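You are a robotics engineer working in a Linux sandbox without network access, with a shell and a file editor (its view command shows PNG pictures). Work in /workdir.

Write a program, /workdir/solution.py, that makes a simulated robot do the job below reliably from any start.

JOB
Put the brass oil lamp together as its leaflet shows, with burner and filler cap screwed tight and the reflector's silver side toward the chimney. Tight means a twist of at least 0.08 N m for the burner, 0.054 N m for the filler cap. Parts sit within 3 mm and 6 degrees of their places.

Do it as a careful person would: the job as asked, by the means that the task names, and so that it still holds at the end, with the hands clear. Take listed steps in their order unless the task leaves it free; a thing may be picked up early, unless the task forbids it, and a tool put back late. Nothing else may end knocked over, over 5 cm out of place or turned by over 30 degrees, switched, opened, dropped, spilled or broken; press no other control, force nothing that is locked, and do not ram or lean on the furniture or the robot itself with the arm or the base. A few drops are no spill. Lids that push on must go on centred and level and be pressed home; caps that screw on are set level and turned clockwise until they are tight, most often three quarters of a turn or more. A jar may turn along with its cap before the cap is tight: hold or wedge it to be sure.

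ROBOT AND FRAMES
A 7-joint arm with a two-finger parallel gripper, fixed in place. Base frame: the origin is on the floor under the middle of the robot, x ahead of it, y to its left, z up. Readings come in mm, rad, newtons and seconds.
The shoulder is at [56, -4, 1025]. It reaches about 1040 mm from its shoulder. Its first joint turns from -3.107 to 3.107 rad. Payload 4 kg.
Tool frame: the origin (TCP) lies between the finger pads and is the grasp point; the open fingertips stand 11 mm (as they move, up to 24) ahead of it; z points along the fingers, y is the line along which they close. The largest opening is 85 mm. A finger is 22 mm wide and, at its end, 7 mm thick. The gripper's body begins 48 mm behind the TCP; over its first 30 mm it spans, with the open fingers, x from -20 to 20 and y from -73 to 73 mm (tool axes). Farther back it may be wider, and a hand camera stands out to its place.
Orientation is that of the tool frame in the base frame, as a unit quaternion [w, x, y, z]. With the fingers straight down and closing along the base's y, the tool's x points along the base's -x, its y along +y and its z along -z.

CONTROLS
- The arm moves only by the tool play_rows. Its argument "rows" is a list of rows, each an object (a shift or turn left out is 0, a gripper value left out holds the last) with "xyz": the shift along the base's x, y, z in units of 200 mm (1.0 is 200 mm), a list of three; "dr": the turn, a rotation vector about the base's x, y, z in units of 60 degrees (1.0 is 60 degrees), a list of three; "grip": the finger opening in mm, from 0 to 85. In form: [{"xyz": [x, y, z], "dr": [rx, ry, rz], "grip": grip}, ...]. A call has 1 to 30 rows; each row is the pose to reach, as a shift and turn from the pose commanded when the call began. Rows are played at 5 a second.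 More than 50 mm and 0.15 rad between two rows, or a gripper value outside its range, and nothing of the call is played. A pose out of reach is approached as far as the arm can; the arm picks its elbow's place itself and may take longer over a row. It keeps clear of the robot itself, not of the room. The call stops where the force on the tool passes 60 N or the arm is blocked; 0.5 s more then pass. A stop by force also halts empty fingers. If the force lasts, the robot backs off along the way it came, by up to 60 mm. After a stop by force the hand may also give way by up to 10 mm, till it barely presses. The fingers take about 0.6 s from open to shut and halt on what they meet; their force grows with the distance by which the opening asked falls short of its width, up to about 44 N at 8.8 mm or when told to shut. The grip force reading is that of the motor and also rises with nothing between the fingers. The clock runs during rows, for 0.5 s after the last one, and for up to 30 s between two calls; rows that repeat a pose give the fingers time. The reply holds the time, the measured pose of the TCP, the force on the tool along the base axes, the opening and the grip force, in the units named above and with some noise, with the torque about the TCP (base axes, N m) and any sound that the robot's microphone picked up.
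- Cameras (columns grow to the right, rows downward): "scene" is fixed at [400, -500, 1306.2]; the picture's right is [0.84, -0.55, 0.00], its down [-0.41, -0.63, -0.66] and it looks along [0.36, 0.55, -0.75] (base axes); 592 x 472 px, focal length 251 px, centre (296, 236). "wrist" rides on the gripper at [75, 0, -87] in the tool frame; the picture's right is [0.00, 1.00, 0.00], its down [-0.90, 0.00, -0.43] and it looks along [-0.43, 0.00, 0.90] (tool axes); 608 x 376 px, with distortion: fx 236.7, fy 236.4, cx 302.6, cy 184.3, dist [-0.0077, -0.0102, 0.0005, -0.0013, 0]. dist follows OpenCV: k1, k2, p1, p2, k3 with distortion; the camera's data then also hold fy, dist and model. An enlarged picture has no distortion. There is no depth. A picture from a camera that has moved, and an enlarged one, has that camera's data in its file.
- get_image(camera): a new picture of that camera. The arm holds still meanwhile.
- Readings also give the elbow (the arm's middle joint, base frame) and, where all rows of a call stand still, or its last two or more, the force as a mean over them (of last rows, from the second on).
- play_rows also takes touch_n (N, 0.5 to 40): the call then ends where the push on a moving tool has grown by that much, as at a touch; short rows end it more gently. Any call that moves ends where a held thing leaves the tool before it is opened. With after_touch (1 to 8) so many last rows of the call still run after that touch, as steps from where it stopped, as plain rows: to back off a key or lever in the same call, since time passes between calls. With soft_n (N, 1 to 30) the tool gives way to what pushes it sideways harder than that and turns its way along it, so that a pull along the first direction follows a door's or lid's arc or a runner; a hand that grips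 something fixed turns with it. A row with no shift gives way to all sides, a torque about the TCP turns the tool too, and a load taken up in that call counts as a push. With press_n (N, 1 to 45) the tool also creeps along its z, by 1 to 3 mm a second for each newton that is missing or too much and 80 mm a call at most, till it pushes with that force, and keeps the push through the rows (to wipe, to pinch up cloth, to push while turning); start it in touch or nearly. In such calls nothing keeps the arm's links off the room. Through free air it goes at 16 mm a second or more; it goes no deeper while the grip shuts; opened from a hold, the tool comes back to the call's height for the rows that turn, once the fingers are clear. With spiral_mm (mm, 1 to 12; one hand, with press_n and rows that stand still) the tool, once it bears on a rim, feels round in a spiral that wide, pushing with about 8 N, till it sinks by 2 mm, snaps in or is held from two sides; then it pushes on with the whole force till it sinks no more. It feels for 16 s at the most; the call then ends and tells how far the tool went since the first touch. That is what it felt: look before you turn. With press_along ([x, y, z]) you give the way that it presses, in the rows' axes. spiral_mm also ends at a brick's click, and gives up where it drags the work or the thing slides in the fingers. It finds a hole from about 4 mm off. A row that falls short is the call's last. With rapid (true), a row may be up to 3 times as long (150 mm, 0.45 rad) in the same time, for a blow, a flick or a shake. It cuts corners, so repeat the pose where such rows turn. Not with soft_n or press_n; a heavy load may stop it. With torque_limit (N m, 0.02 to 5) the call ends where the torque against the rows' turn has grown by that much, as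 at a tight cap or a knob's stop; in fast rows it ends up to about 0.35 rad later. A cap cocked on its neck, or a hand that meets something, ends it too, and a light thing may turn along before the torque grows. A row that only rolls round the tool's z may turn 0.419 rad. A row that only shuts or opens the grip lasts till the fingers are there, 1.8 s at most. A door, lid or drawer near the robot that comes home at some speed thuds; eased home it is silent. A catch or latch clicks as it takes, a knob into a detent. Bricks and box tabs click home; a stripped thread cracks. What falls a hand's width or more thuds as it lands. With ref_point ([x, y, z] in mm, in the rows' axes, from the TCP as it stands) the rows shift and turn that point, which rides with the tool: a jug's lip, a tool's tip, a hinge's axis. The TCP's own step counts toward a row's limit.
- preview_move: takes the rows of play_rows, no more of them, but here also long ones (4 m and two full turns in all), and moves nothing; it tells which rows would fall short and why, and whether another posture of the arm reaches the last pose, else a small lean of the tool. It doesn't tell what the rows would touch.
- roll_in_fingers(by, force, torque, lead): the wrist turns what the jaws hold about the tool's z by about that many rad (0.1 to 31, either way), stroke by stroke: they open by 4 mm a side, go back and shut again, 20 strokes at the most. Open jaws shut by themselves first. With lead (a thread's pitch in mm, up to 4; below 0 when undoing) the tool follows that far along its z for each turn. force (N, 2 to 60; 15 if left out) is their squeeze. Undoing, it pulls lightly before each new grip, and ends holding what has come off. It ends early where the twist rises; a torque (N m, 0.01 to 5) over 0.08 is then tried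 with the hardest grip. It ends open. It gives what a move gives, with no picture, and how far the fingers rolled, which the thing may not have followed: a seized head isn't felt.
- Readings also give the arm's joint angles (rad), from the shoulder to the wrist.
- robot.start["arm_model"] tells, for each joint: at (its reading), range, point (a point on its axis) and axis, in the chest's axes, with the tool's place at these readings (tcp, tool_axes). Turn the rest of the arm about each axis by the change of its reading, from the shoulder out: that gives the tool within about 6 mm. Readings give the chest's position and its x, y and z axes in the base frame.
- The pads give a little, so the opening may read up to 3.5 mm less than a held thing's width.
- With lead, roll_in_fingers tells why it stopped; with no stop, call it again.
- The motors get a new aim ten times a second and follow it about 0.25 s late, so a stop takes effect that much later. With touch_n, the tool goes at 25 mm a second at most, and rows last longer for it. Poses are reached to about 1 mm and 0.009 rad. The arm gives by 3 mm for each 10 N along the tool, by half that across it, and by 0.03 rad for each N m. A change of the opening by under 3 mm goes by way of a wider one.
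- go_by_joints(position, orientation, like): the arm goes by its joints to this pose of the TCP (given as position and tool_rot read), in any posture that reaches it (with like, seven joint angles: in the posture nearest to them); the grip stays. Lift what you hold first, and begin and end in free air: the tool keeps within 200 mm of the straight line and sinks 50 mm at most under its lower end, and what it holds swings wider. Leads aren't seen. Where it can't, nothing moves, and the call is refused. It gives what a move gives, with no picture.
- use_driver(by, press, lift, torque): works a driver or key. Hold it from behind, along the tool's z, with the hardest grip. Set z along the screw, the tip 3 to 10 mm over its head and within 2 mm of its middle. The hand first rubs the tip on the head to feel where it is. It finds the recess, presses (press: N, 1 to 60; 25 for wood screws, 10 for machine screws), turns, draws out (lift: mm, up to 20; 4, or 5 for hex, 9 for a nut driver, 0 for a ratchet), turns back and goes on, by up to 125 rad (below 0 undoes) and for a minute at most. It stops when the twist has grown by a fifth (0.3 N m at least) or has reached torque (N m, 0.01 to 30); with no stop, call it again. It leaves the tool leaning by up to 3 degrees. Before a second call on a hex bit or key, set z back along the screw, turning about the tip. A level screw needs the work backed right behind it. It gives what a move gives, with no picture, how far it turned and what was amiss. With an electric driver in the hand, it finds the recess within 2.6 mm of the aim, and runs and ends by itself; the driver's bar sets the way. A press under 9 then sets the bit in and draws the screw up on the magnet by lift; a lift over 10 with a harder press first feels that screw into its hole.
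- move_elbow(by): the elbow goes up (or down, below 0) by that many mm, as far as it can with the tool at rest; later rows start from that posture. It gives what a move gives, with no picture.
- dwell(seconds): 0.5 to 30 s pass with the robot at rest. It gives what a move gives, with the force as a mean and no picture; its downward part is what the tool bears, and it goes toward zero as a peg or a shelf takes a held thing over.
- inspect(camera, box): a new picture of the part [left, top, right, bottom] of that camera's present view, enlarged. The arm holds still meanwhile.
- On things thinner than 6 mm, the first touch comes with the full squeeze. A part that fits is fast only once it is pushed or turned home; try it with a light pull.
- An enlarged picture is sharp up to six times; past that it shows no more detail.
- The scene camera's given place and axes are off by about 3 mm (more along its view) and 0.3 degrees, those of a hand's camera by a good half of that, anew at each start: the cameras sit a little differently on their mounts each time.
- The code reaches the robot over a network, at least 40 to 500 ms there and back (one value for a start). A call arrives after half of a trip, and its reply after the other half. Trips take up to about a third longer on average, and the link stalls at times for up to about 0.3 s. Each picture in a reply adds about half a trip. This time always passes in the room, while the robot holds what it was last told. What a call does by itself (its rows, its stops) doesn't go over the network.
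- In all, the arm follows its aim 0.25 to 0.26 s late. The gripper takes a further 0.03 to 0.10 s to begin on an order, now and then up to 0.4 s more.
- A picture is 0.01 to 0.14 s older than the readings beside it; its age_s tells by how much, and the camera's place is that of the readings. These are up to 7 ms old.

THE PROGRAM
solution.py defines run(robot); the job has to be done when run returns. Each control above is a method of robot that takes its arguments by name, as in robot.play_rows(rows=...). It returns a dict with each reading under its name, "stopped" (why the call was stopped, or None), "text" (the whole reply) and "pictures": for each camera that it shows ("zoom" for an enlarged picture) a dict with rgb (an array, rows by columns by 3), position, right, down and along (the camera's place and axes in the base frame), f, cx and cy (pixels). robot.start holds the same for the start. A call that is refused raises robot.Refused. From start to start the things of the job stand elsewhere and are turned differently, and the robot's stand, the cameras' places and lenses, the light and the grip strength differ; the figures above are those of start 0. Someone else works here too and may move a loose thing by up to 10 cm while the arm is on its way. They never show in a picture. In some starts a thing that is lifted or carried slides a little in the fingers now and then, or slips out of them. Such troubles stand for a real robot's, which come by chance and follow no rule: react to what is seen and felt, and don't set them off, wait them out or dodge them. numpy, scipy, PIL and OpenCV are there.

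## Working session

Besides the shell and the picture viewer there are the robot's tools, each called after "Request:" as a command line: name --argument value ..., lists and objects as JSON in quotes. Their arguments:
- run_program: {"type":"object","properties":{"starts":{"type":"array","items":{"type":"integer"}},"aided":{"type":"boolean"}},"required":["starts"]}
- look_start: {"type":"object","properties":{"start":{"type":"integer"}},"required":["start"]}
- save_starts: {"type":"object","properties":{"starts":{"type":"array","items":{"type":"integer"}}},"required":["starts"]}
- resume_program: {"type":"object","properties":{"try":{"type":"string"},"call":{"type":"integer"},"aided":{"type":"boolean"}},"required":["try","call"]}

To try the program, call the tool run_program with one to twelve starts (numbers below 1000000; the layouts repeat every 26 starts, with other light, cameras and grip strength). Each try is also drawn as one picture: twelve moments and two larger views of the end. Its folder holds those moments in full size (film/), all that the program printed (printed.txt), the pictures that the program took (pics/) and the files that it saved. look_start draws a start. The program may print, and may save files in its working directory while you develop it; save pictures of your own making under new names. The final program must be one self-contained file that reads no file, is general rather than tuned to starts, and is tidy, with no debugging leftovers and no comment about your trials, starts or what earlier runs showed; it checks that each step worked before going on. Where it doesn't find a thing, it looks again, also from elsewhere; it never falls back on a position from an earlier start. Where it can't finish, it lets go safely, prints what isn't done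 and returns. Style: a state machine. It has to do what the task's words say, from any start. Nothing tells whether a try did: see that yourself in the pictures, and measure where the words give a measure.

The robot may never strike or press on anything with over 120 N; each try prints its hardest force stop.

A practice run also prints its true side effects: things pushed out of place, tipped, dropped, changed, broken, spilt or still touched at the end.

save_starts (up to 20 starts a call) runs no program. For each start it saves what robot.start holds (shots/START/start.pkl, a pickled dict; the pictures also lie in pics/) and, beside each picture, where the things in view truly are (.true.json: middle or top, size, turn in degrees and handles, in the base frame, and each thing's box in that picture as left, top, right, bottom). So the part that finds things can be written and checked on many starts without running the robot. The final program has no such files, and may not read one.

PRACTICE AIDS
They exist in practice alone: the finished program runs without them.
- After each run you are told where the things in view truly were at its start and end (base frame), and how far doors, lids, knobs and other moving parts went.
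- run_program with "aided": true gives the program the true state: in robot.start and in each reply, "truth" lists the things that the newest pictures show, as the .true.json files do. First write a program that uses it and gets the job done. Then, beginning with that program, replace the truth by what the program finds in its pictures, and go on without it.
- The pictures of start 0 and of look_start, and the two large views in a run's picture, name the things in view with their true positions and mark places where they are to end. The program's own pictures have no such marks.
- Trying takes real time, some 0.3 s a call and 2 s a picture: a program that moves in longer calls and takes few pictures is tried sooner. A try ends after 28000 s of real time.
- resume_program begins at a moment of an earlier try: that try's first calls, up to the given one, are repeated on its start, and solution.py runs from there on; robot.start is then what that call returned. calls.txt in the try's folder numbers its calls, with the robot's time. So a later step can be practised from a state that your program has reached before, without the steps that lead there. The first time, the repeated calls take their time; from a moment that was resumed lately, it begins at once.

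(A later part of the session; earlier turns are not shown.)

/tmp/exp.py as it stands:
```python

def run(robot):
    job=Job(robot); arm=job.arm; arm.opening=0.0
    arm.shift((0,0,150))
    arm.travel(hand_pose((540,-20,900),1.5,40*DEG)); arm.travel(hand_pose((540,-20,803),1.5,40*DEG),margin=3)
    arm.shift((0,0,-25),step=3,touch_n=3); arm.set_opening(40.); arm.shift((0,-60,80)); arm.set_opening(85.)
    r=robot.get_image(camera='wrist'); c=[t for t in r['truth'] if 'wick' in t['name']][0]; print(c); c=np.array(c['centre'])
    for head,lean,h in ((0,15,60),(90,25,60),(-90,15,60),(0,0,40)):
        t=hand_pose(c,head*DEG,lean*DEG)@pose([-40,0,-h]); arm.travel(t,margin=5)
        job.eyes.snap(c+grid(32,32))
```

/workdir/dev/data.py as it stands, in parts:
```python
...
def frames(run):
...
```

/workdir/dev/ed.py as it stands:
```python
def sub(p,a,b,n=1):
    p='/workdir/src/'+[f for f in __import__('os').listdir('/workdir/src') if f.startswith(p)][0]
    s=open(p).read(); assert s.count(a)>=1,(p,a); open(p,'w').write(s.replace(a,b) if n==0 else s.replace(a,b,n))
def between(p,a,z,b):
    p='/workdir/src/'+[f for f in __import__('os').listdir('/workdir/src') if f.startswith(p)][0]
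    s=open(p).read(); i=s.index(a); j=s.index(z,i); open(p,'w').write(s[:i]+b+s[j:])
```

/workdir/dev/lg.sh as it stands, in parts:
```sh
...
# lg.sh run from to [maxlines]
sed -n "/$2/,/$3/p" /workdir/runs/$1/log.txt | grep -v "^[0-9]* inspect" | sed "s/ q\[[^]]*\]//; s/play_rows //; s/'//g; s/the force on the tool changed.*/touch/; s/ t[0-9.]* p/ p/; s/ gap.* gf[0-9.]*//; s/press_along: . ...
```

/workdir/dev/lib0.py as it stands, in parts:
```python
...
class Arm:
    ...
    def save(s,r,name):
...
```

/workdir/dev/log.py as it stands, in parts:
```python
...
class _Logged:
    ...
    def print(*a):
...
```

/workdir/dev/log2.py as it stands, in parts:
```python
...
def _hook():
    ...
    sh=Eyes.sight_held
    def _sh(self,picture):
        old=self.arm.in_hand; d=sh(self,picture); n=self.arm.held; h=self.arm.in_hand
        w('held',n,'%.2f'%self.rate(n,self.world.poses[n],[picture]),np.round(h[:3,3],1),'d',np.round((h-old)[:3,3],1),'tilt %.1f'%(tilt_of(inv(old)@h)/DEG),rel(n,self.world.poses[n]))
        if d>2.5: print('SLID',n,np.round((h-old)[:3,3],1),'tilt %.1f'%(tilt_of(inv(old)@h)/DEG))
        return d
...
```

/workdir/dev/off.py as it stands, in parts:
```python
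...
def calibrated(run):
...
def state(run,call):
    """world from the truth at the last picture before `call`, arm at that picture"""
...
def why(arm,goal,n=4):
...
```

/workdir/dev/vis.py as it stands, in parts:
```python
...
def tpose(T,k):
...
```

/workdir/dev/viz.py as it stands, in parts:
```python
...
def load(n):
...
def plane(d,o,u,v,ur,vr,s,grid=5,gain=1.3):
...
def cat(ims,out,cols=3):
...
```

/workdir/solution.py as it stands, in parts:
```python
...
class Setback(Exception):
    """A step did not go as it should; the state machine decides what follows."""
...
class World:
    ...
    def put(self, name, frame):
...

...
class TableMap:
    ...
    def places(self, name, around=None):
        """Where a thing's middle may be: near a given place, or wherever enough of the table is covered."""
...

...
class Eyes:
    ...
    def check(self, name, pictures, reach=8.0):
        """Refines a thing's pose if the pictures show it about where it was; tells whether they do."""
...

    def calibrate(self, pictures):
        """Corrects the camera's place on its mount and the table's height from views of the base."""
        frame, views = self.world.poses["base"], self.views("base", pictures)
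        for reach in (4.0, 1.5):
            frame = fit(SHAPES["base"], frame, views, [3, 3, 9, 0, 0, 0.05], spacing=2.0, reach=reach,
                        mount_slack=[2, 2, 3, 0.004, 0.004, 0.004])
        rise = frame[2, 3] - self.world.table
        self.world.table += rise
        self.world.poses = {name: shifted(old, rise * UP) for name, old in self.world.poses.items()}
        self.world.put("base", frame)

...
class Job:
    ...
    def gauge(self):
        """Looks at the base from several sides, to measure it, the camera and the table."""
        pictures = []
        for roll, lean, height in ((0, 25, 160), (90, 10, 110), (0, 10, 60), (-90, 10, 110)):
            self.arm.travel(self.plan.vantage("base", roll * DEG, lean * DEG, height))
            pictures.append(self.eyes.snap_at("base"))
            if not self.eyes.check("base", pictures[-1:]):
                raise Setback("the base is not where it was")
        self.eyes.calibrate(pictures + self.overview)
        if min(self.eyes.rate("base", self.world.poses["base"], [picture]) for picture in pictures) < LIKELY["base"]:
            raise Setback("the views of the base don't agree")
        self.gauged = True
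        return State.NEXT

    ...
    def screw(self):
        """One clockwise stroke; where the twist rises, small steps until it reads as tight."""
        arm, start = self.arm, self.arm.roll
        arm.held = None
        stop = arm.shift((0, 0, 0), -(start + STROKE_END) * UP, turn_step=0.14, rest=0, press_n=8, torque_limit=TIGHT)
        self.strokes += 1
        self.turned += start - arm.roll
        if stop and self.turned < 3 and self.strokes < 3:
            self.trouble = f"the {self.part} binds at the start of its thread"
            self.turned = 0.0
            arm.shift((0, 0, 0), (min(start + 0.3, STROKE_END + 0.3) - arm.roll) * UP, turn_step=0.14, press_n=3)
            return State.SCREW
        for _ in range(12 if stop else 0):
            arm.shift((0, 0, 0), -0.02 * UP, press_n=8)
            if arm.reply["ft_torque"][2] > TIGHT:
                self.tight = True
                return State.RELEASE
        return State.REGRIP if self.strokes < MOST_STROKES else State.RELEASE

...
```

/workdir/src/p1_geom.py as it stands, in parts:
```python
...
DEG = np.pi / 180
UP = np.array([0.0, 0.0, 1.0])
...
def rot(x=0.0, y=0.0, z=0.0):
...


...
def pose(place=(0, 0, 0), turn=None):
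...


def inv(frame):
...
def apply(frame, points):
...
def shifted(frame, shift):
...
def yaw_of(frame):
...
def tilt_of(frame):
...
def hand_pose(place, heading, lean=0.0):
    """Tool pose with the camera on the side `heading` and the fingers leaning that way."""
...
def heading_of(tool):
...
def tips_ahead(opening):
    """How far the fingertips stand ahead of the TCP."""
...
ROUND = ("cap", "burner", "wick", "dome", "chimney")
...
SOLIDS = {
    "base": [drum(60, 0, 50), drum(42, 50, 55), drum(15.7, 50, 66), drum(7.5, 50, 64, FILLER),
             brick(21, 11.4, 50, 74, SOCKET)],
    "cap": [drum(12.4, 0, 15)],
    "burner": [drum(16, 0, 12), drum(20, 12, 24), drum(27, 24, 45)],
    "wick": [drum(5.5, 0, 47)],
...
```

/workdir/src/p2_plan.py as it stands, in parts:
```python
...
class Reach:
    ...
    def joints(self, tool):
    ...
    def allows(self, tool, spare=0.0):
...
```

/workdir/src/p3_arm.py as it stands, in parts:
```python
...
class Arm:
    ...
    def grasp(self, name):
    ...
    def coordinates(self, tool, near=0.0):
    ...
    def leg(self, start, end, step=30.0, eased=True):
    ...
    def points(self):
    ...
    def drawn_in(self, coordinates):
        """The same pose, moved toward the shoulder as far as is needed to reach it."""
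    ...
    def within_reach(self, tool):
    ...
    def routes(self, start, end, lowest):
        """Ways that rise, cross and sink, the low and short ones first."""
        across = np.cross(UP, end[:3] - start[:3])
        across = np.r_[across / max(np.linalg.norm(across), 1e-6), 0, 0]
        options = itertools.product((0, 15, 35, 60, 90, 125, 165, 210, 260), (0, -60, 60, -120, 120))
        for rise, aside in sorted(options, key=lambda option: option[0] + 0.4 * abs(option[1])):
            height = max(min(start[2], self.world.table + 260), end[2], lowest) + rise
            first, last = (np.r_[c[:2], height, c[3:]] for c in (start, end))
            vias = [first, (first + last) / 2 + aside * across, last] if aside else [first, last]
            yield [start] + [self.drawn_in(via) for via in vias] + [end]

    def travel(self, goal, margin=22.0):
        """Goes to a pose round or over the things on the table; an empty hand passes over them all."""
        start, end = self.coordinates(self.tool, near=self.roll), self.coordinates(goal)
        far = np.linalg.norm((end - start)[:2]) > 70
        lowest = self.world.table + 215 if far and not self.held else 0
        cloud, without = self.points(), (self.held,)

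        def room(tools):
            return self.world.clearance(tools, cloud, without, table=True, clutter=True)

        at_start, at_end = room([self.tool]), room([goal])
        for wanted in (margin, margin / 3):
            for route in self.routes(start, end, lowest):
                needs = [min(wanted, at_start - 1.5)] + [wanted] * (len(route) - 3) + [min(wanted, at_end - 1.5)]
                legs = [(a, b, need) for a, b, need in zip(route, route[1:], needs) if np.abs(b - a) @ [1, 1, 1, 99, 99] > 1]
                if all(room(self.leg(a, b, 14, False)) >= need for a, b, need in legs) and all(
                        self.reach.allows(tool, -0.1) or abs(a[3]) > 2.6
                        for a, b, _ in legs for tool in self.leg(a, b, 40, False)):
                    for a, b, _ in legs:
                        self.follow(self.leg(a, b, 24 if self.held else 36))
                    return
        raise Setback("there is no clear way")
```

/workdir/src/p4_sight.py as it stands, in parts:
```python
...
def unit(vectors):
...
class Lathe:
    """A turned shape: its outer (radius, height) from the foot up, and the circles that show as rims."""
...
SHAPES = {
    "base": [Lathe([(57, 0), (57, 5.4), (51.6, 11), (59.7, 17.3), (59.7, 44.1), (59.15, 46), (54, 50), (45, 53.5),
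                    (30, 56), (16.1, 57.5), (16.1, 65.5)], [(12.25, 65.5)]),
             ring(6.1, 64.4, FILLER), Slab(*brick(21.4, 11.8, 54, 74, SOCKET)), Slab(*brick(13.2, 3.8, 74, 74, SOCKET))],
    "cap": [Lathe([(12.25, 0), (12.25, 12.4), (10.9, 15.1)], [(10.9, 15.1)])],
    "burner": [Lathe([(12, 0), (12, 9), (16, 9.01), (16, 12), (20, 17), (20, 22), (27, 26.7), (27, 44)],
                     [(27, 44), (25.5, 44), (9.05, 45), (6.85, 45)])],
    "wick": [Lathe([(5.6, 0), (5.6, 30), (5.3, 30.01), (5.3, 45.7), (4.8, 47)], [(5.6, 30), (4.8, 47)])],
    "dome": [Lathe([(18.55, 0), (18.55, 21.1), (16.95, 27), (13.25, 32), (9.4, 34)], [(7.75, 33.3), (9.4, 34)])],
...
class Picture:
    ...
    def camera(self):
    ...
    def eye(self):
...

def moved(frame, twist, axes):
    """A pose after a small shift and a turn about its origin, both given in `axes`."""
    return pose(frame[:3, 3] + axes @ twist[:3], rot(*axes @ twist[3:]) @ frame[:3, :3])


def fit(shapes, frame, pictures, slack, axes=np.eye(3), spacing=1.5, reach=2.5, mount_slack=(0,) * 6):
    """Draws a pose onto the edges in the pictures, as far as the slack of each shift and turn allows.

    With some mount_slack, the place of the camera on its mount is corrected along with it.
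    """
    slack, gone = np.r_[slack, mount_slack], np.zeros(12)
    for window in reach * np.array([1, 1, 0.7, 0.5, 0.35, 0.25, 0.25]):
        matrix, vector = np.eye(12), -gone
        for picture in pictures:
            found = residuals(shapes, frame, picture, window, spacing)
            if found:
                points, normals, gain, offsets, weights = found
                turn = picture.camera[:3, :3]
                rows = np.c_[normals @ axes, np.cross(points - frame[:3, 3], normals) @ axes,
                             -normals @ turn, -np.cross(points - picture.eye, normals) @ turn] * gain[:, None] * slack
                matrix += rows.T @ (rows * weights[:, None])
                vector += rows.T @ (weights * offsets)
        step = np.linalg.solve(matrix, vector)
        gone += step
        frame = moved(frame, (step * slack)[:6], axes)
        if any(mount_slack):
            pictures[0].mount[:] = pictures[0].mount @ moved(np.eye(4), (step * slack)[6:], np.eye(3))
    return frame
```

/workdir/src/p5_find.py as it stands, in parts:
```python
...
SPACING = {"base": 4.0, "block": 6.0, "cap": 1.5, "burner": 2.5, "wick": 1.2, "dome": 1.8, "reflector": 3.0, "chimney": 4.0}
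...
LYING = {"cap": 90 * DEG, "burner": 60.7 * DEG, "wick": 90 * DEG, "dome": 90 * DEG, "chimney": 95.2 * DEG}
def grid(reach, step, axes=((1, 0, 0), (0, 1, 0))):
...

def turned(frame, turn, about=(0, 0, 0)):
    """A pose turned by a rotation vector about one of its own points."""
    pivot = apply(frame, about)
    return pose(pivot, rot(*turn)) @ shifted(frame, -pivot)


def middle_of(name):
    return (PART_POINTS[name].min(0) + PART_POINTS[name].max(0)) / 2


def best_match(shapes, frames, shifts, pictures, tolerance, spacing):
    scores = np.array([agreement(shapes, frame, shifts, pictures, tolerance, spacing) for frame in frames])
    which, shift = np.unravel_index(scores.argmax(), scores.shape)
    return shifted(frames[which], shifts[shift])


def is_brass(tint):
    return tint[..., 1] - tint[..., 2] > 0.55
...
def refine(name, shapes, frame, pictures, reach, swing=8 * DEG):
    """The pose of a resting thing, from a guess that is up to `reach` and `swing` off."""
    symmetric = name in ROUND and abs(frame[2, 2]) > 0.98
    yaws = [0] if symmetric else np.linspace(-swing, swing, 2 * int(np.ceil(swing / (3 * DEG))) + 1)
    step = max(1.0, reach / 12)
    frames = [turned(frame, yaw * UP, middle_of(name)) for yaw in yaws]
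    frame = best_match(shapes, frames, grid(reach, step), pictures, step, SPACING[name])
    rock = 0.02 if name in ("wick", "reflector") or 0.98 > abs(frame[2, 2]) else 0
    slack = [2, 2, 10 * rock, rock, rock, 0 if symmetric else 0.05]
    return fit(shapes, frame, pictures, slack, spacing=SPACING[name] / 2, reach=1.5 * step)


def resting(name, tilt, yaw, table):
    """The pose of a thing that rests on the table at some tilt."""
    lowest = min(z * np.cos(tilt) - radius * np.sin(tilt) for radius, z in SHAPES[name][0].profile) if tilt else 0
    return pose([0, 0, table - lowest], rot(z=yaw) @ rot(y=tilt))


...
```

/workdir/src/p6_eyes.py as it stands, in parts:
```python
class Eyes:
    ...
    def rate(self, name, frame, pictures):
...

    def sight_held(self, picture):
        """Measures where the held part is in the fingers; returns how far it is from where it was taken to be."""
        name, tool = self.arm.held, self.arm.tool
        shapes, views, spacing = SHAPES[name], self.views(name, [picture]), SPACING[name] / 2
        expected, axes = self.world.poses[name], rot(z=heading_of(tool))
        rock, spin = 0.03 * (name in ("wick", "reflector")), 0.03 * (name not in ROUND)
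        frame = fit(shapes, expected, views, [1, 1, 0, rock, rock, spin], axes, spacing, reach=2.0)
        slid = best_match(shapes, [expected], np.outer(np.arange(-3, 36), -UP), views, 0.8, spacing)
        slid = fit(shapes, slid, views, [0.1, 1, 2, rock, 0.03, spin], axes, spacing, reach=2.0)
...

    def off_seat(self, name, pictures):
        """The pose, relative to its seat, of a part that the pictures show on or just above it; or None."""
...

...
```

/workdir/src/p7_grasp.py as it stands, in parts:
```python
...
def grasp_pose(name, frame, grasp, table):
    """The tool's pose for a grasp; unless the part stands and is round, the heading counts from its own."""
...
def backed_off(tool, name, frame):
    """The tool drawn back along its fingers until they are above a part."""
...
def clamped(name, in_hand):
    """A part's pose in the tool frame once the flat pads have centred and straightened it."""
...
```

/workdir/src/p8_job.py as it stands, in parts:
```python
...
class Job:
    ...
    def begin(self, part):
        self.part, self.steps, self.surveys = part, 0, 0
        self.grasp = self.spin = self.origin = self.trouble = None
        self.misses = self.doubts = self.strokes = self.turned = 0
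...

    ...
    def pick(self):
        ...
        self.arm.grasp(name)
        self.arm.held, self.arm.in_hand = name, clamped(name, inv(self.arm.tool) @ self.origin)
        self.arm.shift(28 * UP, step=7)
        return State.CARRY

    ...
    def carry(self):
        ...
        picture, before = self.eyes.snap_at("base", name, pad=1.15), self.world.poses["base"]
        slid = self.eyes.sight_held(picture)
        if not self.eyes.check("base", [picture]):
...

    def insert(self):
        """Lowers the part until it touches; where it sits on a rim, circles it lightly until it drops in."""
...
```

```bash
cd /workdir && cat > /tmp/b.py <<'E'
import sys; sys.path.insert(0,'/workdir/dev')
from off import *
fs,w,arm,e,pl=calibrated('runs/021_start2')
vs=sorted(glob.glob('runs/024_start2/v*.json')); ps=sorted(glob.glob('runs/024_start2/pics/*.png')); print(vs,ps)
f=json.load(open(vs[-1])); f['file']=ps[-1]; p=P(f,e.mount)
best=max(((e.rate('wick',F,[p]),F) for F in (refine('wick',SHAPES['wick'],(lambda r:shifted(r,[541,-2,0]-apply(r,[0,0,23.5])*[1,1,0]))(resting('wick',90*DEG,y*DEG,w.table)),[p],4) for y in (85,-95))),key=lambda a:a[0])
F=best[1]; print(best[0],F[:3,3],tilt_of(F)/DEG)
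from viz import plane
d=dict(position=p.eye,right=p.camera[:3,0],down=p.camera[:3,1],along=p.camera[:3,2],f=p.f,cx=p.centre[0],cy=p.centre[1],rgb=p.d['rgb'])
u=F[:3,2]; v=unit(np.cross(u,p.eye-F[:3,3])); print(unit(p.eye-apply(F,[0,0,23]))@u)
Image.fromarray(plane(d,F[:3,3],u,v,(-5,53),(-9,9),24,grid=1)).save('m.png')
E
python /tmp/b.py
```

```text
['runs/024_start2/v001.json', 'runs/024_start2/v011.json'] ['runs/024_start2/pics/230_wrist.png', 'runs/024_start2/pics/240_wrist.png']
0.535071360898519 [540.75  20.94 745.64] 89.23258152335467
0.3217962709620436
```

View /workdir/m.png

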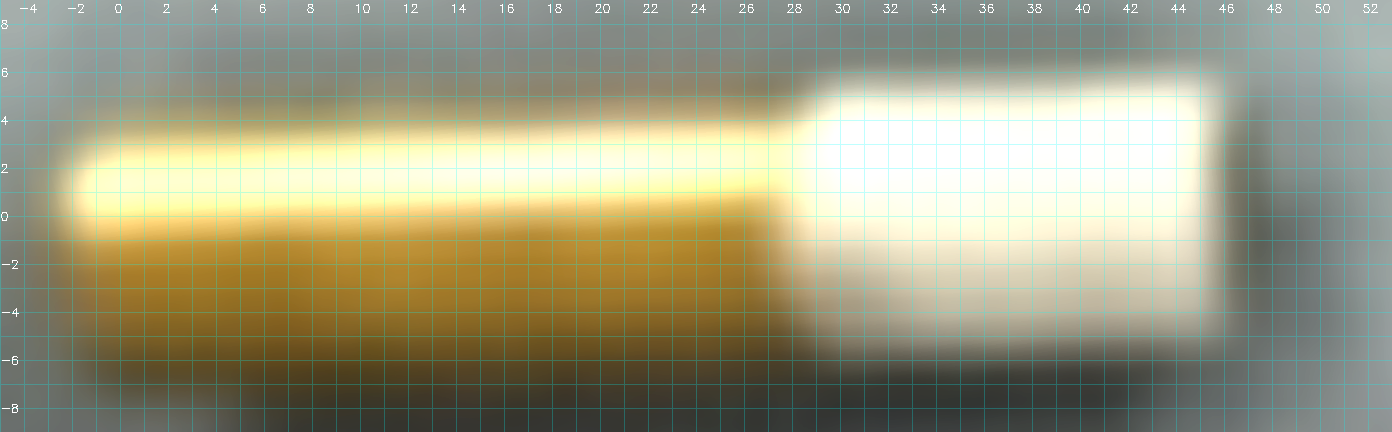

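```bash
cd /workdir && python - <<'E'
import sys; sys.path.insert(0,'/workdir/dev')
from ed import *
sub('p3','''            yield [start] + [self.drawn_in(via) for via in vias] + [end]
''','''            yield [start] + [self.drawn_in(via) for via in vias] + [end]

    def detours(self, start, end, lowest):
        """Ways through two scattered poses, for where no plain route is free."""
        chance = np.random.default_rng(0)
        for _ in range(300):
            height = max(end[2], lowest) + chance.uniform(0, 220)
            vias = [np.r_[c[:2], height, c[3:]] + chance.integers(2) * chance.normal(0, [60, 60, 30, 0.4, 0.2])
                    for c in (start, end)]
            yield [start] + [self.drawn_in(via) for via in vias] + [end]
''')
between('p3','''        at_start, at_end = room''','''                    for a, b, _ in legs:
''','''        at_start, at_end = room([self.tool]), room([goal])
        for wanted, ways in itertools.product((margin, margin / 3), (self.routes, self.detours)):
            for route in ways(start, end, lowest):
                needs = [min(wanted, at_start - 1.5)] + [wanted] * (len(route) - 3) + [min(wanted, at_end - 1.5)]
                legs = [(a, b, need) for a, b, need in zip(route, route[1:], needs) if np.abs(b - a) @ [1, 1, 1, 99, 99] > 1]
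                if all(self.reach.allows(tool, -0.1) or abs(a[3]) > 2.6 for a, b, _ in legs for tool in self.leg(a, b, 40, False)) and all(
                        room(self.leg(a, b, 14, False)) >= need for a, b, need in legs[::-1]):
''')
E
cat > /tmp/b.py <<'E'
import sys; sys.path.insert(0,'/workdir/dev')
from off import *
fs,w,arm,e,pl,f=state('runs/021_start0',33)
g=pl.grasp('cap'); arm.opening=42
arm.follow=lambda tools: print('  leg to',arm.coordinates(tools[-1]))
t=grasp_pose('cap',w.poses['cap'],g,w.table); goal=arm.within_reach(shifted(backed_off(t,'cap',w.poses['cap']),40*UP)); t0=time.time()
arm.travel(goal); print(time.time()-t0)
w.poses={}; w.map=None
arm.tool=hand_pose((540,-80,865),1.5,40*DEG); t=hand_pose((541,-2,746),0,15*DEG)@pose([-40,0,-60]); print(arm.reach.joints(t),arm.reach.joints(arm.tool)); why(arm,t,1)
E
python /tmp/b.py
```

```text
  leg to [ 716.34  -62.19 1024.73   -1.      0.45]
  leg to [ 707.88 -354.13 1053.08    0.61    0.39]
  leg to [ 661.   -370.    824.76    0.03    0.  ]
0.42127323150634766
[-0.01  0.56  0.    2.18 -0.01  0.14  0.02] [-0.54  0.82  0.    1.48 -0.64  1.27  2.37]
[[540.0, -80.0, 865.0, -4.6, 0.7], [540.0, -80.0, 955.6, -4.6, 0.7], [486.8, -2.0, 955.6, 0.0, 0.3], [486.8, -2.0, 793.6, 0.0, 0.3]]
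   room 60.0 []
   room 60.0 [array([-0.22,  0.9 ,  0.  ,  0.9 , -0.15,  1.91,  2.88])]
   room 28.8 [array([-0.01,  0.56,  0.  ,  2.18, -0.01,  0.14,  0.02])]
```

```bash
cd /workdir && python - <<'E'
import sys; sys.path.insert(0,'/workdir/dev')
from ed import *
between('p3','''        for _ in range(300):
            height''','''            yield [start] + [self.drawn_in(via) for via in vias] + [end]

    def travel''','''        for spread in np.linspace(0.2, 1.3, 300):
            height = max(end[2], lowest) + spread * chance.uniform(0, 220)
            vias = [np.r_[c[:2], height, c[3:]] + spread * chance.integers(2) * chance.normal(0, [60, 60, 30, 0.4, 0.2])
                    for c in (start, end)]
''')
sub('p6','for reach in (4.0, 1.5):','for reach in (8.0, 4.0, 1.5):')
sub('p8','''        pictures = []
        for roll, lean, height in ((0, 25, 160)''','''        pictures, places = [], []
        for roll, lean, height in ((0, 25, 160)''')
sub('p8','''                raise Setback("the base is not where it was")
        self.eyes.calibrate''','''                raise Setback("the base is not where it was")
            places.append(self.world.poses["base"][:3, 3])
        self.world.put("base", pose(np.mean(places, 0), self.world.poses["base"][:3, :3]))
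        self.eyes.calibrate''')
sub('p8','''self.eyes.check("base", pictures[-1:]):''','''self.eyes.check("base", pictures[-1:], reach=12.0):''')
sub('p8','turn_step=0.14, rest=0, press_n=8','turn_step=0.08, rest=0, press_n=8')
E
python /tmp/b.py | head -4; sed -i 's/((0,15,60),(90,25,60),(-90,15,60),(0,0,40))/((90,25,60),(0,0,50),(-90,15,60),(90,-10,60))/' /tmp/exp.py; cat src/p[1-8]*.py /tmp/exp.py dev/log.py > solution.py
```

```text
  leg to [ 669.3  -151.8  1001.59   -1.61    0.18]
  leg to [ 664.14 -375.91 1009.64   -0.5     0.21]
  leg to [ 661.   -370.    825.11    0.03    0.  ]
1.1950695514678955
```

Request:
resume_program --try "runs/021_start2" --call 193 --aided true

```text
start 2: the program ran to its end; ended at 437 s after 26 calls; force stops 0; side effects: none; picture: runs/025_start2/film.png
truly, at the start (base frame, mm): lamp base middle [674.0, -223.0, 777.0], turned -130.0 degrees; round wick middle [652.0, 57.0, 767.0], turned -93.0 degrees; flame dome middle [633.0, -93.0, 757.0], turned -78.0 degrees; round reflector middle [703.0, 54.0, 803.0], turned -93.0 degrees; glass chimney middle [524.0, -257.0, 822.0], turned 111.0 degrees; filler cap middle [492.0, -45.0, 747.0], turned 110.0 degrees; burner middle [542.0, -65.0, 762.0], turned 146.0 degrees; lamp parts block middle [647.0, 57.0, 751.0], turned -93.0 degrees
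truly, at the end (base frame, mm): lamp base middle [673.0, -222.0, 777.0], turned -136.0 degrees; round wick middle [541.0, -2.0, 746.0], turned 175.0 degrees; flame dome middle [633.0, -93.0, 757.0], turned -78.0 degrees; round reflector middle [703.0, 54.0, 803.0], turned -93.0 degrees; glass chimney middle [524.0, -257.0, 822.0], turned 111.0 degrees; filler cap middle [694.0, -185.0, 803.0], turned 68.0 degrees; burner middle [673.0, -222.0, 820.0], turned 103.0 degrees; lamp parts block middle [647.0, 57.0, 751.0], turned -93.0 degrees; oil lamp leaflet middle [903.0, -63.0, 873.0], turned -81.0 degrees; painted rose tin middle [690.0, -395.0, 751.0], turned 0.0 degrees
truly, parts that move: brown mailer left inner wall turns from 90 (shut) to 0 (open) degrees: -0 at the start, -0 to -0 on the way, -0 at the end
{'name': 'round wick', 'centre': [541.0, -2.0, 746.0], 'size': [11.0, 11.0, 47.0], 'yaw': 175.0, 'tilt': 90, 'foot_top_z': [739.0, 753.0]}
real 54 s, cpu 1 calls 26
```

```bash
cd /workdir && cat > /tmp/b.py <<'E'
import sys; sys.path.insert(0,'/workdir/dev')
from off import *
from viz import plane
fs,w,arm,e,pl=calibrated('runs/021_start2')
ps=[P(f,e.mount) for f in frames('runs/025_start2')[-4:]]
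r=resting('wick',90*DEG,-95*DEG,w.table); F=refine('wick',SHAPES['wick'],shifted(r,[541,-2,0]-apply(r,[0,0,23.5])*[1,1,0]),ps,4); print(F[:3,3],tilt_of(F)/DEG,e.rate('wick',F,ps))
ims=[]
for p in ps:
    d=dict(position=p.eye,right=p.camera[:3,0],down=p.camera[:3,1],along=p.camera[:3,2],f=p.f,cx=p.centre[0],cy=p.centre[1],rgb=p.d['rgb'])
    u=F[:3,2]; v=unit(np.cross(u,p.eye-F[:3,3])); print([round(unit(p.eye-apply(F,[0,0,z]))@u,2) for z in (0,47)])
    ims.append(plane(d,F[:3,3],u,v,(-5,53),(-8,8),16,grid=1,gain=1))
cat(ims,'m.png',2)
E
python /tmp/b.py
```

```text
[543.17  21.49 745.7 ] 89.65681210299545 0.7822058393832245
[np.float64(0.35), np.float64(0.06)]
[np.float64(0.15), np.float64(-0.17)]
[np.float64(0.12), np.float64(-0.18)]
[np.float64(-0.25), np.float64(-0.51)]
```

View /workdir/m.png

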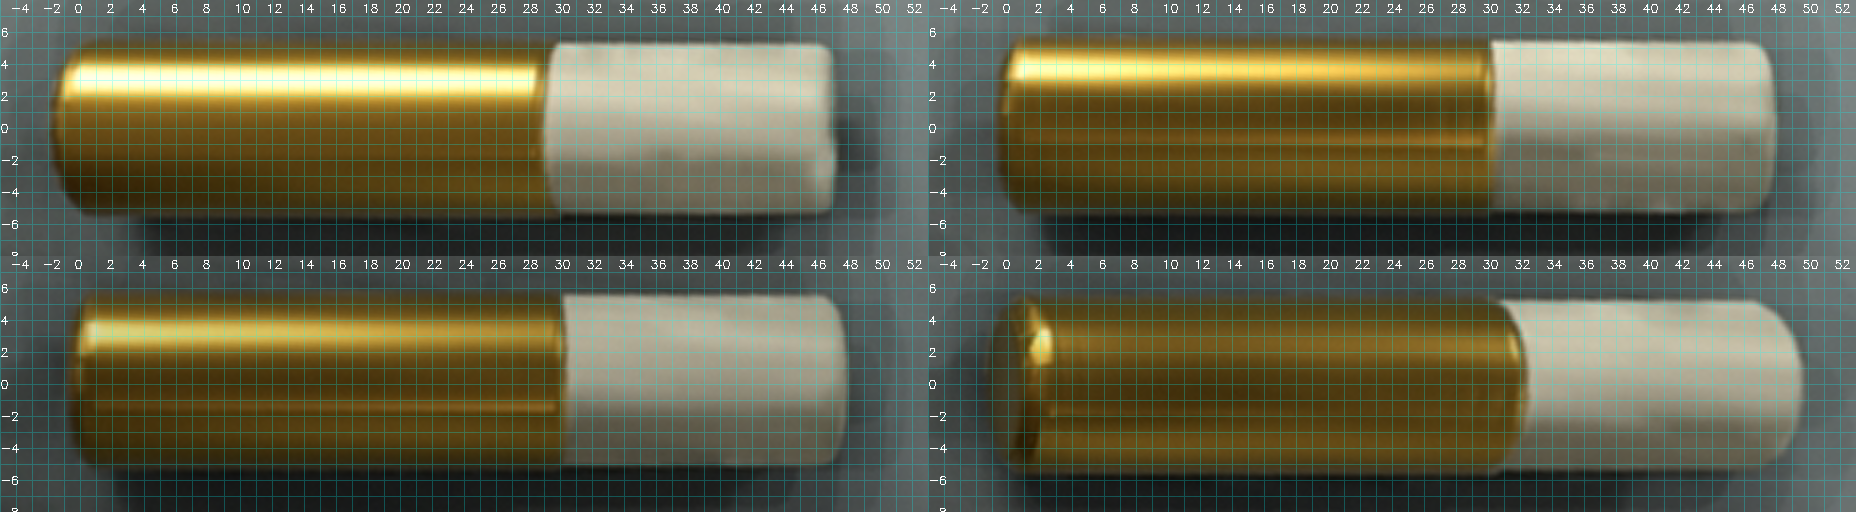

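```bash
cd /workdir && python - <<'E'
import sys; sys.path.insert(0,'/workdir/dev')
from ed import *
sub('p4','''    "wick": [Lathe([(5.6, 0), (5.6, 30), (5.3, 30.01), (5.3, 45.7), (4.8, 47)], [(5.6, 30), (4.8, 47)])],''',
'''    "wick": [Lathe([(4.6, 0), (5.55, 1), (5.55, 30.2), (5.3, 30.21), (5.3, 46), (4.5, 47.1)], [(5.4, 30.2), (4.5, 47.1)])],''')
between('p4','def moved(','    slack, gone','''def turned(frame, turn, about=(0, 0, 0)):
    """A pose turned by a rotation vector about one of its own points."""
    pivot = apply(frame, about)
    return pose(pivot, rot(*turn)) @ shifted(frame, -pivot)


def moved(frame, twist, axes=np.eye(3), about=(0, 0, 0)):
    """A pose after a small shift and turn, both given in `axes`."""
    return shifted(turned(frame, axes @ twist[3:], about), axes @ twist[:3])


def fit(shapes, frame, pictures, slack, axes=np.eye(3), spacing=1.5, reach=2.5, about=(0, 0, 0), mount_slack=(0,) * 6):
    """Draws a pose onto the edges in the pictures, as far as the slack of each shift and turn allows.

    With some mount_slack, the place of the camera on its mount is corrected along with it.
    """
''')
sub('p4','np.cross(points - frame[:3, 3], normals)','np.cross(points - apply(frame, about), normals)')
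sub('p4','moved(frame, (step * slack)[:6], axes)','moved(frame, (step * slack)[:6], axes, about)')
sub('p4','moved(np.eye(4), (step * slack)[6:], np.eye(3))','moved(np.eye(4), (step * slack)[6:])')
between('p5','def turned(','def middle_of','')
between('p5','''    rock = 0.02 if name in''','''def resting''','''    lying = abs(frame[2, 2]) < 0.98
    slack = [2, 2, 0.2 * lying, 0.02 * (name == "reflector"), 0.02 * lying, 0 if symmetric else 0.05]
    return fit(shapes, frame, pictures, slack, rot(z=yaw_of(frame)), SPACING[name] / 2, 1.5 * step)


''')
between('p6','    def sight_held','    def off_seat','''    def sight_held(self, picture, taken):
        """Measures where the held part is in the fingers, given where it was when taken; returns the change.

        One view tells little of depth, so a slide or a swing must show clearly to be believed.
        """
        name, tool, before = self.arm.held, self.arm.tool, self.world.poses[self.arm.held]
        shapes, views, spacing = SHAPES[name], self.views(name, [picture]), SPACING[name] / 2
        axes, pads = rot(z=heading_of(tool)), apply(tool, [0, 0, tips_ahead(self.arm.gap) - 8])
        still, drops = tool @ taken, np.outer(np.arange(0, 36), -UP)
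        swung = [turned(still, pitch * axes[:, 1], apply(inv(still), pads)) for pitch in np.arange(-12, 12.1, 1.5) * DEG]
        rock, swing = 0.03 * (name in ("wick", "reflector")), 0.02 * (name not in ("cap", "dome"))
        best = 0.0
        for doubt, frames, shifts in ((0, [still], drops[:1]), (0.02, [still], drops[3:]), (0.05, swung, drops),
                                      (0.12, swung[::2], grid(22, 1, axes.T[::2]) - 12 * UP)):
            frame = best_match(shapes, frames, shifts, views, 0.8, spacing)
            slack = [0.3 if doubt else 1, 1, 2 * bool(doubt), rock, swing, 0.03 * (name not in ROUND)]
            frame = fit(shapes, frame, views, slack, axes, spacing, 2.0, apply(inv(frame), pads))
            rating = self.rate(name, frame, [picture]) - doubt
            if rating > best or not doubt:
                best, self.arm.in_hand = rating, inv(tool) @ frame
        self.world.put(name, tool @ self.arm.in_hand)
        return np.linalg.norm((self.world.poses[name] - before)[:3, 3])

''')
sub('p8','self.eyes.sight_held(picture)','self.eyes.sight_held(picture, self.taken)')
sub('p8','''        self.arm.held, self.arm.in_hand = name, clamped(name, inv(self.arm.tool) @ self.origin)
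''','''        self.taken = clamped(name, inv(self.arm.tool) @ self.origin)
        self.arm.held, self.arm.in_hand = name, self.taken
''')
sub('p8','self.spin = self.origin = self.trouble','self.spin = self.origin = self.taken = self.trouble')
E
sed -i 's/def _sh(self,picture):/def _sh(self,picture,taken):/; s/d=sh(self,picture);/d=sh(self,picture,taken);/' dev/log2.py
cat > dev/d7.py <<'E'
from off import *
def calls(run):
    out={}
    for l in open(run+'/log.txt'):
        m=re.match(r"(\d+) \w+ (\{.*?\}) t\S+ p\[(.*?)\]",l)
        if m: out[int(m[1])]=(m[2],np.array(eval(m[3])))
    return out
for run in sys.argv[2:]:
    fs,w,arm,e,pl=calibrated(run); C=calls(run); dz=(w.table-740)*UP; seen=0
    for f in fs:
        st,name=f['tag'].split()
        if name not in sys.argv[1] or st not in('PICK','CARRY'): continue
        T=f['truth']; w.poses={k:shifted(tpose(T,k),dz) for k in SOLIDS if k in T}; p=P(f,e.mount); arm.tool=p.tool; arm.gap=f['gap']
        if T[name]['tilt']>30 and st=='PICK':
            r=resting(name,LYING[name],heading_of(p.tool),w.table); rs=[r,turned(r,np.pi*UP)]
            rs=[shifted(r,(T[name]['centre']-apply(r,middle_of(name)))*[1,1,0]) for r in rs]; w.poses[name]=max(rs,key=lambda r:e.rate(name,refine(name,SHAPES[name],r,e.views(name,[p]),4),[p]))
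        if st=='PICK':
            arm.held=None; e.check(name,[p],4.); n=f['call']+1
            if "'g': 0.0" in C[n][0]: taken=clamped(name,inv(pose(C[n][1],p.tool[:3,:3]))@w.poses[name]); seen=0
        elif f['gap']<60 and seen<2:
            seen+=1; arm.held=name; arm.in_hand=taken; w.put(name,p.tool@taken); t0=time.time(); e.sight_held(p,taken); F=w.poses[name]; ch=inv(taken)@arm.in_hand
            c=apply(F,[0,-3*(name=='reflector'),dict(HH,reflector=58.5)[name]])-dz-T[name]['centre']
            print(f"{run[5:]:12s}{f['call']:4d} {name:9s} {e.rate(name,F,[p]):.2f} d{(arm.in_hand-taken)[:3,3].round(1)} err{(c@rot(z=heading_of(p.tool))).round(1)} tilt {tilt_of(F)/DEG:.1f}/{T[name]['tilt']} {time.time()-t0:.1f}s",flush=True)
E
python dev/d7.py cap,burner,wick,dome,reflector,chimney runs/019_start5 runs/019_start9 runs/021_start{9,13} > /tmp/o1 & python dev/d7.py cap,burner,wick,dome,reflector,chimney runs/021_start{7,2} runs/019_start13 > /tmp/o2; wait; cat /tmp/o1 /tmp/o2 | sort -k3,3 -s
```

```text
019_start5   124 burner    0.77 d[-0.4  0.3 -0. ] err[-0.4 -0.5 -0.3] tilt 0.4/0 1.0s
021_start9   112 burner    0.77 d[-1.2  0.   0. ] err[ 0.1 -0.3 -0.1] tilt 0.5/0 1.0s
021_start13  139 burner    0.78 d[0.6 0.  0.3] err[-0.5  0.   0.3] tilt 1.1/1 0.5s
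021_start7   114 burner    0.67 d[-2.2 -0.1  3.8] err[0.3 0.2 0.3] tilt 5.9/5 1.0s
021_start7   118 burner    0.71 d[-2.3 -0.1  3.8] err[ 1.3 -0.6  0.5] tilt 6.0/6 1.0s
021_start7   174 burner    0.63 d[-0.6 -0.1  0.4] err[ 0.9 -0.3  0.1] tilt 0.1/0 1.1s
021_start2   133 burner    0.74 d[-0.5  0.1 -0. ] err[-0.9  0.4 -0.5] tilt 0.6/0 1.1s
019_start5    45 cap       0.65 d[-0.6  0.3 -0. ] err[-0.5 -0.8 -0. ] tilt 0.3/1 0.6s
019_start9    47 cap       0.55 d[ 1.5  0.3 -0. ] err[ 0.6 -0.6  2.4] tilt 0.2/0 0.7s
019_start9    56 cap       0.42 d[ 9.5 -0.2 -5.4] err[ 9.9 -0.3  9.8] tilt 12.2/37 0.6s
021_start9    50 cap       0.50 d[-0.3 -0.  -0. ] err[ 0.4 -0.  -0.4] tilt 0.2/0 0.7s
021_start9    53 cap       0.56 d[ 0.3  0.2 -0.1] err[ 0.2 -0.4 -0. ] tilt 2.8/0 0.7s
021_start13   47 cap       0.59 d[ 0.6 -0.1  0. ] err[ 0.2 -0.1  2. ] tilt 0.3/0 0.3s
021_start7    47 cap       0.55 d[ 0.9 -0.1 -0.7] err[1.3 0.3 0.8] tilt 4.7/0 0.8s
021_start2    47 cap       0.50 d[ 0.8  0.3 -0. ] err[ 0.5 -0.7  1.5] tilt 0.2/1 0.6s
021_start2    51 cap       0.53 d[0.  0.3 1.3] err[-0.5 -0.1 -0.2] tilt 0.6/0 0.7s
019_start13   48 cap       0.66 d[-0.2 -0.  -0. ] err[ 0.4 -0.4  0. ] tilt 0.1/0 0.6s
019_start5   334 chimney   0.49 d[0.5 0.1 0. ] err[ 0.3 -0.3  0.2] tilt 0.2/0 0.9s
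021_start9   338 chimney   0.49 d[-0.5  0.1 -0. ] err[ 0.   0.7 -0. ] tilt 0.4/1 0.7s
021_start13  319 chimney   0.46 d[27.  -0.  18.4] err[13.2 -0.9  1.7] tilt 11.9/1 0.6s
021_start13  324 chimney   0.48 d[28.7 -0.3 18.6] err[13.7 -1.5  1.6] tilt 12.7/1 0.4s
021_start7   363 chimney   0.40 d[ 0.7 -0.1  0. ] err[ 2.   0.7 -0.3] tilt 0.3/0 0.7s
021_start7   376 chimney   0.46 d[-3.3 -0.1  0.2] err[ 0.2  0.1 -0.3] tilt 1.1/1 0.7s
021_start2   326 chimney   0.44 d[ 0.2  0.2 -0. ] err[ 1.1 -0.4  0.2] tilt 0.1/0 1.0s
019_start5   231 dome      0.66 d[0.7 0.2 1.2] err[-1.  -0.7 -1.5] tilt 0.0/0 0.7s
021_start9   252 dome      0.70 d[1. 0. 1.] err[-1.1  0.1 -1.5] tilt 0.1/0 0.8s
021_start13  267 dome      0.69 d[ 0.4  0.1 -0. ] err[-0.9 -0.7  0.3] tilt 0.2/0 0.4s
021_start7   298 dome      0.65 d[ 0.5 -0.1  1.5] err[-1.4  0.2 -1.5] tilt 0.2/0 0.8s
021_start2   234 dome      0.66 d[ 0.1  0.2 -0. ] err[-0.  -0.4 -0.2] tilt 0.3/0 0.7s
019_start5   262 reflector 0.73 d[-0.9 -0.2  0. ] err[-0.5 -0.2 -0.7] tilt 0.8/1 1.0s
019_start5   266 reflector 0.75 d[-0.7 -0.4  0. ] err[-0.8 -0.4 -0.6] tilt 1.0/1 1.3s
021_start9   314 reflector 0.76 d[-0.7 -0.1  0. ] err[-0.1  0.1 -0.4] tilt 0.6/0 1.1s
021_start13  293 reflector 0.75 d[-1.3 -0.3 -0. ] err[-0.8  0.4 -0.8] tilt 1.0/0 0.7s
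021_start7   324 reflector 0.67 d[-0.1 -0.7  0. ] err[ 0.9 -0.3  3.7] tilt 0.7/1 0.9s
021_start7   338 reflector 0.70 d[-0.3 -0.9  0. ] err[1.  0.3 3.6] tilt 1.0/1 0.9s
021_start2   299 reflector 0.77 d[-1.  0.  0.] err[ 0.1 -0.1 -0.1] tilt 0.4/0 1.1s
019_start5   198 wick      0.60 d[-0.2  0.3  0. ] err[-0.8 -0.2 -0.8] tilt 0.9/1 0.7s
021_start9   188 wick      0.62 d[-0.3  0.1  0. ] err[-0.2 -0.7 -1.1] tilt 1.9/2 0.8s
021_start13  218 wick      0.58 d[-0.5 -0.3  0. ] err[-0.9 -0.4  0. ] tilt 1.4/1 0.4s
021_start13  232 wick      0.55 d[ 0.5 -0.1 -0. ] err[-0.4 -0.  -0.1] tilt 1.9/2 0.4s
021_start7   248 wick      0.64 d[-0.3 -0.5  0. ] err[-0.5  0.  -0.8] tilt 2.4/2 0.8s
021_start7   264 wick      0.60 d[ 1.2 -0.  -0. ] err[-0.   0.6 -0.6] tilt 1.5/2 0.8s
021_start2   197 wick      0.66 d[-0.5 -0.2  0. ] err[-1.1  0.1 -1. ] tilt 2.5/2 0.7s
```

```bash
cd /workdir && ls && wc -l src/* && cat build.sh && cat src/p1_geom.py
```

```text
__pycache__
build.sh
dev
m.png
m2.png
mont.py
pics
runs
shots
show.sh
solution.py
src
start0
  151 src/p1_geom.py
  139 src/p2_plan.py
  181 src/p3_arm.py
  277 src/p4_sight.py
  184 src/p5_find.py
  152 src/p6_eyes.py
  171 src/p7_grasp.py
  324 src/p8_job.py
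 1579 total
#!/bin/bash
cd /workdir
if [ "$1" = final ]; then cat src/p[1-9]*.py > solution.py; else cat src/p[1-9]*.py dev/log.py dev/log2.py > solution.py; fi
python -m py_compile solution.py && wc -l solution.py
"""Assembles the oil lamp: filler cap, burner, wick, flame dome, reflector, chimney.

Lengths are in mm, angles in rad, poses are 4 x 4 matrices in the base frame.
A part's own frame has its origin in the middle of its foot and z along its axis.
"""
import copy
import enum
import itertools
from collections import namedtuple

import cv2
import numpy as np
from scipy import ndimage
from scipy.spatial.transform import Rotation

# ----------------------------------------------------------------------------- geometry

DEG = np.pi / 180
UP = np.array([0.0, 0.0, 1.0])


class Setback(Exception):
    """A step did not go as it should; the state machine decides what follows."""


def rot(x=0.0, y=0.0, z=0.0):
    return Rotation.from_rotvec([x, y, z]).as_matrix()


def turn_of(matrix):
    return Rotation.from_matrix(matrix).as_rotvec()


def pose(place=(0, 0, 0), turn=None):
    out = np.eye(4)
    out[:3, 3] = place
    if turn is not None:
        out[:3, :3] = turn
    return out


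def inv(frame):
    return pose(-frame[:3, :3].T @ frame[:3, 3], frame[:3, :3].T)


def apply(frame, points):
    return np.asarray(points, float) @ frame[:3, :3].T + frame[:3, 3]


def shifted(frame, shift):
    return pose(frame[:3, 3] + shift, frame[:3, :3])


def wrap(angle):
    return (angle + np.pi) % (2 * np.pi) - np.pi


def yaw_of(frame):
    return np.arctan2(-frame[0, 1], frame[1, 1])


def tilt_of(frame):
    return np.arccos(np.clip(frame[2, 2], -1, 1))


def toward(angle):
    return np.array([np.cos(angle), np.sin(angle), 0.0])


def hand_pose(place, heading, lean=0.0):
    """Tool pose with the camera on the side `heading` and the fingers leaning that way."""
    return pose(place, rot(z=heading) @ rot(y=-lean) @ np.diag([1.0, -1.0, -1.0]))


def heading_of(tool):
    return np.arctan2(tool[0, 1], -tool[1, 1])


def lean_of(tool):
    return np.arctan2(tool[:3, 2] @ toward(heading_of(tool)), -tool[2, 2])


def tips_ahead(opening):
    """How far the fingertips stand ahead of the TCP."""
    return float(np.interp(opening, [0, 12, 25, 40, 55, 70, 85], [24.1, 24.3, 23.8, 22.4, 19.9, 16.1, 11]))


# ----------------------------------------------------------------------------- the parts

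FILLER = np.array([-40.0, -12.0, 0.0])
SOCKET = np.array([0.0, 47.0, 0.0])
DISC_MIDDLE = np.array([0.0, -4.5, 75.0])

# Where a part's foot is while it stands in the parts block.
IN_BLOCK = {"burner": (0, -60.3, 13), "wick": (0, 5, 4), "reflector": (0, 60.4, 5)}

# Where each part's foot ends, in the frame of the lamp's base.
SEAT = {
    "cap": FILLER + [0, 0, 55.5],
    "burner": np.array([0.0, 0.0, 57.0]),
    "wick": np.array([0.0, 0.0, 68.0]),
    "dome": np.array([0.0, 0.0, 87.0]),
    "reflector": SOCKET + [0, 0, 57.0],
    "chimney": np.array([0.0, 0.0, 87.0]),
}
ORDER = list(SEAT)
THREADED = ("cap", "burner")
ROUND = ("cap", "burner", "wick", "dome", "chimney")

# How far above its seat a part first meets the lamp, and how far at most when it is home or on its thread.
RIM = {"cap": 10, "burner": 8.5, "wick": 34, "dome": 28, "reflector": 17, "chimney": 34}
HOME = {"cap": 7.0, "burner": 6.5, "wick": 1.6, "dome": 1.6, "reflector": 1.6, "chimney": 1.6}

# A part's width in the fingers, the openings to take it and to let it go, the fingertips' height above its foot.
Grip = namedtuple("Grip", "width wide loose tips")
GRIP = {
    "base": Grip(32.2, 44, 42, 59.5),
    "cap": Grip(24.3, 42, 32, 4),
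    "burner": Grip(54, 72, 64, 27),
    "wick": Grip(10.5, 28, 22, 35.5),
    "dome": Grip(36.6, 54, 48, 15.5),
    "reflector": Grip(6, 28, 26, 81),
    "chimney": Grip(36.5, 56, 52, 128),
}


def grip_point(name, higher=0.0):
    """The point of a part that lies between the fingertips."""
    return np.array([0.0, DISC_MIDDLE[1] * (name == "reflector"), GRIP[name].tips + higher])


def drum(radius, bottom, top, at=(0, 0, 0)):
    return pose(np.add(at, [0, 0, (bottom + top) / 2])), np.array([radius, (top - bottom) / 2])


def brick(width, depth, bottom, top, at=(0, 0, 0)):
    return pose(np.add(at, [0, 0, (bottom + top) / 2])), np.array([width, depth, top - bottom]) / 2


# Solids for keeping clear: a pose and the half sizes of a cylinder (two) or a box (three).
SOLIDS = {
    "base": [drum(60, 0, 50), drum(42, 50, 55), drum(15.7, 50, 66), drum(7.5, 50, 64, FILLER),
             brick(21, 11.4, 50, 74, SOCKET)],
    "cap": [drum(12.4, 0, 15)],
    "burner": [drum(16, 0, 12), drum(20, 12, 24), drum(27, 24, 45)],
    "wick": [drum(5.5, 0, 47)],
    "dome": [drum(18.3, 0, 34)],
    "chimney": [drum(24, 0, 20), drum(29, 20, 70), drum(24, 70, 90), drum(18.3, 90, 165)],
    "reflector": [(pose(DISC_MIDDLE, rot(x=np.pi / 2)), np.array([42.0, 3.0])), brick(16, 3, 0, 75)],
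    "block": [brick(80, 180, 0, 22)],
}
```

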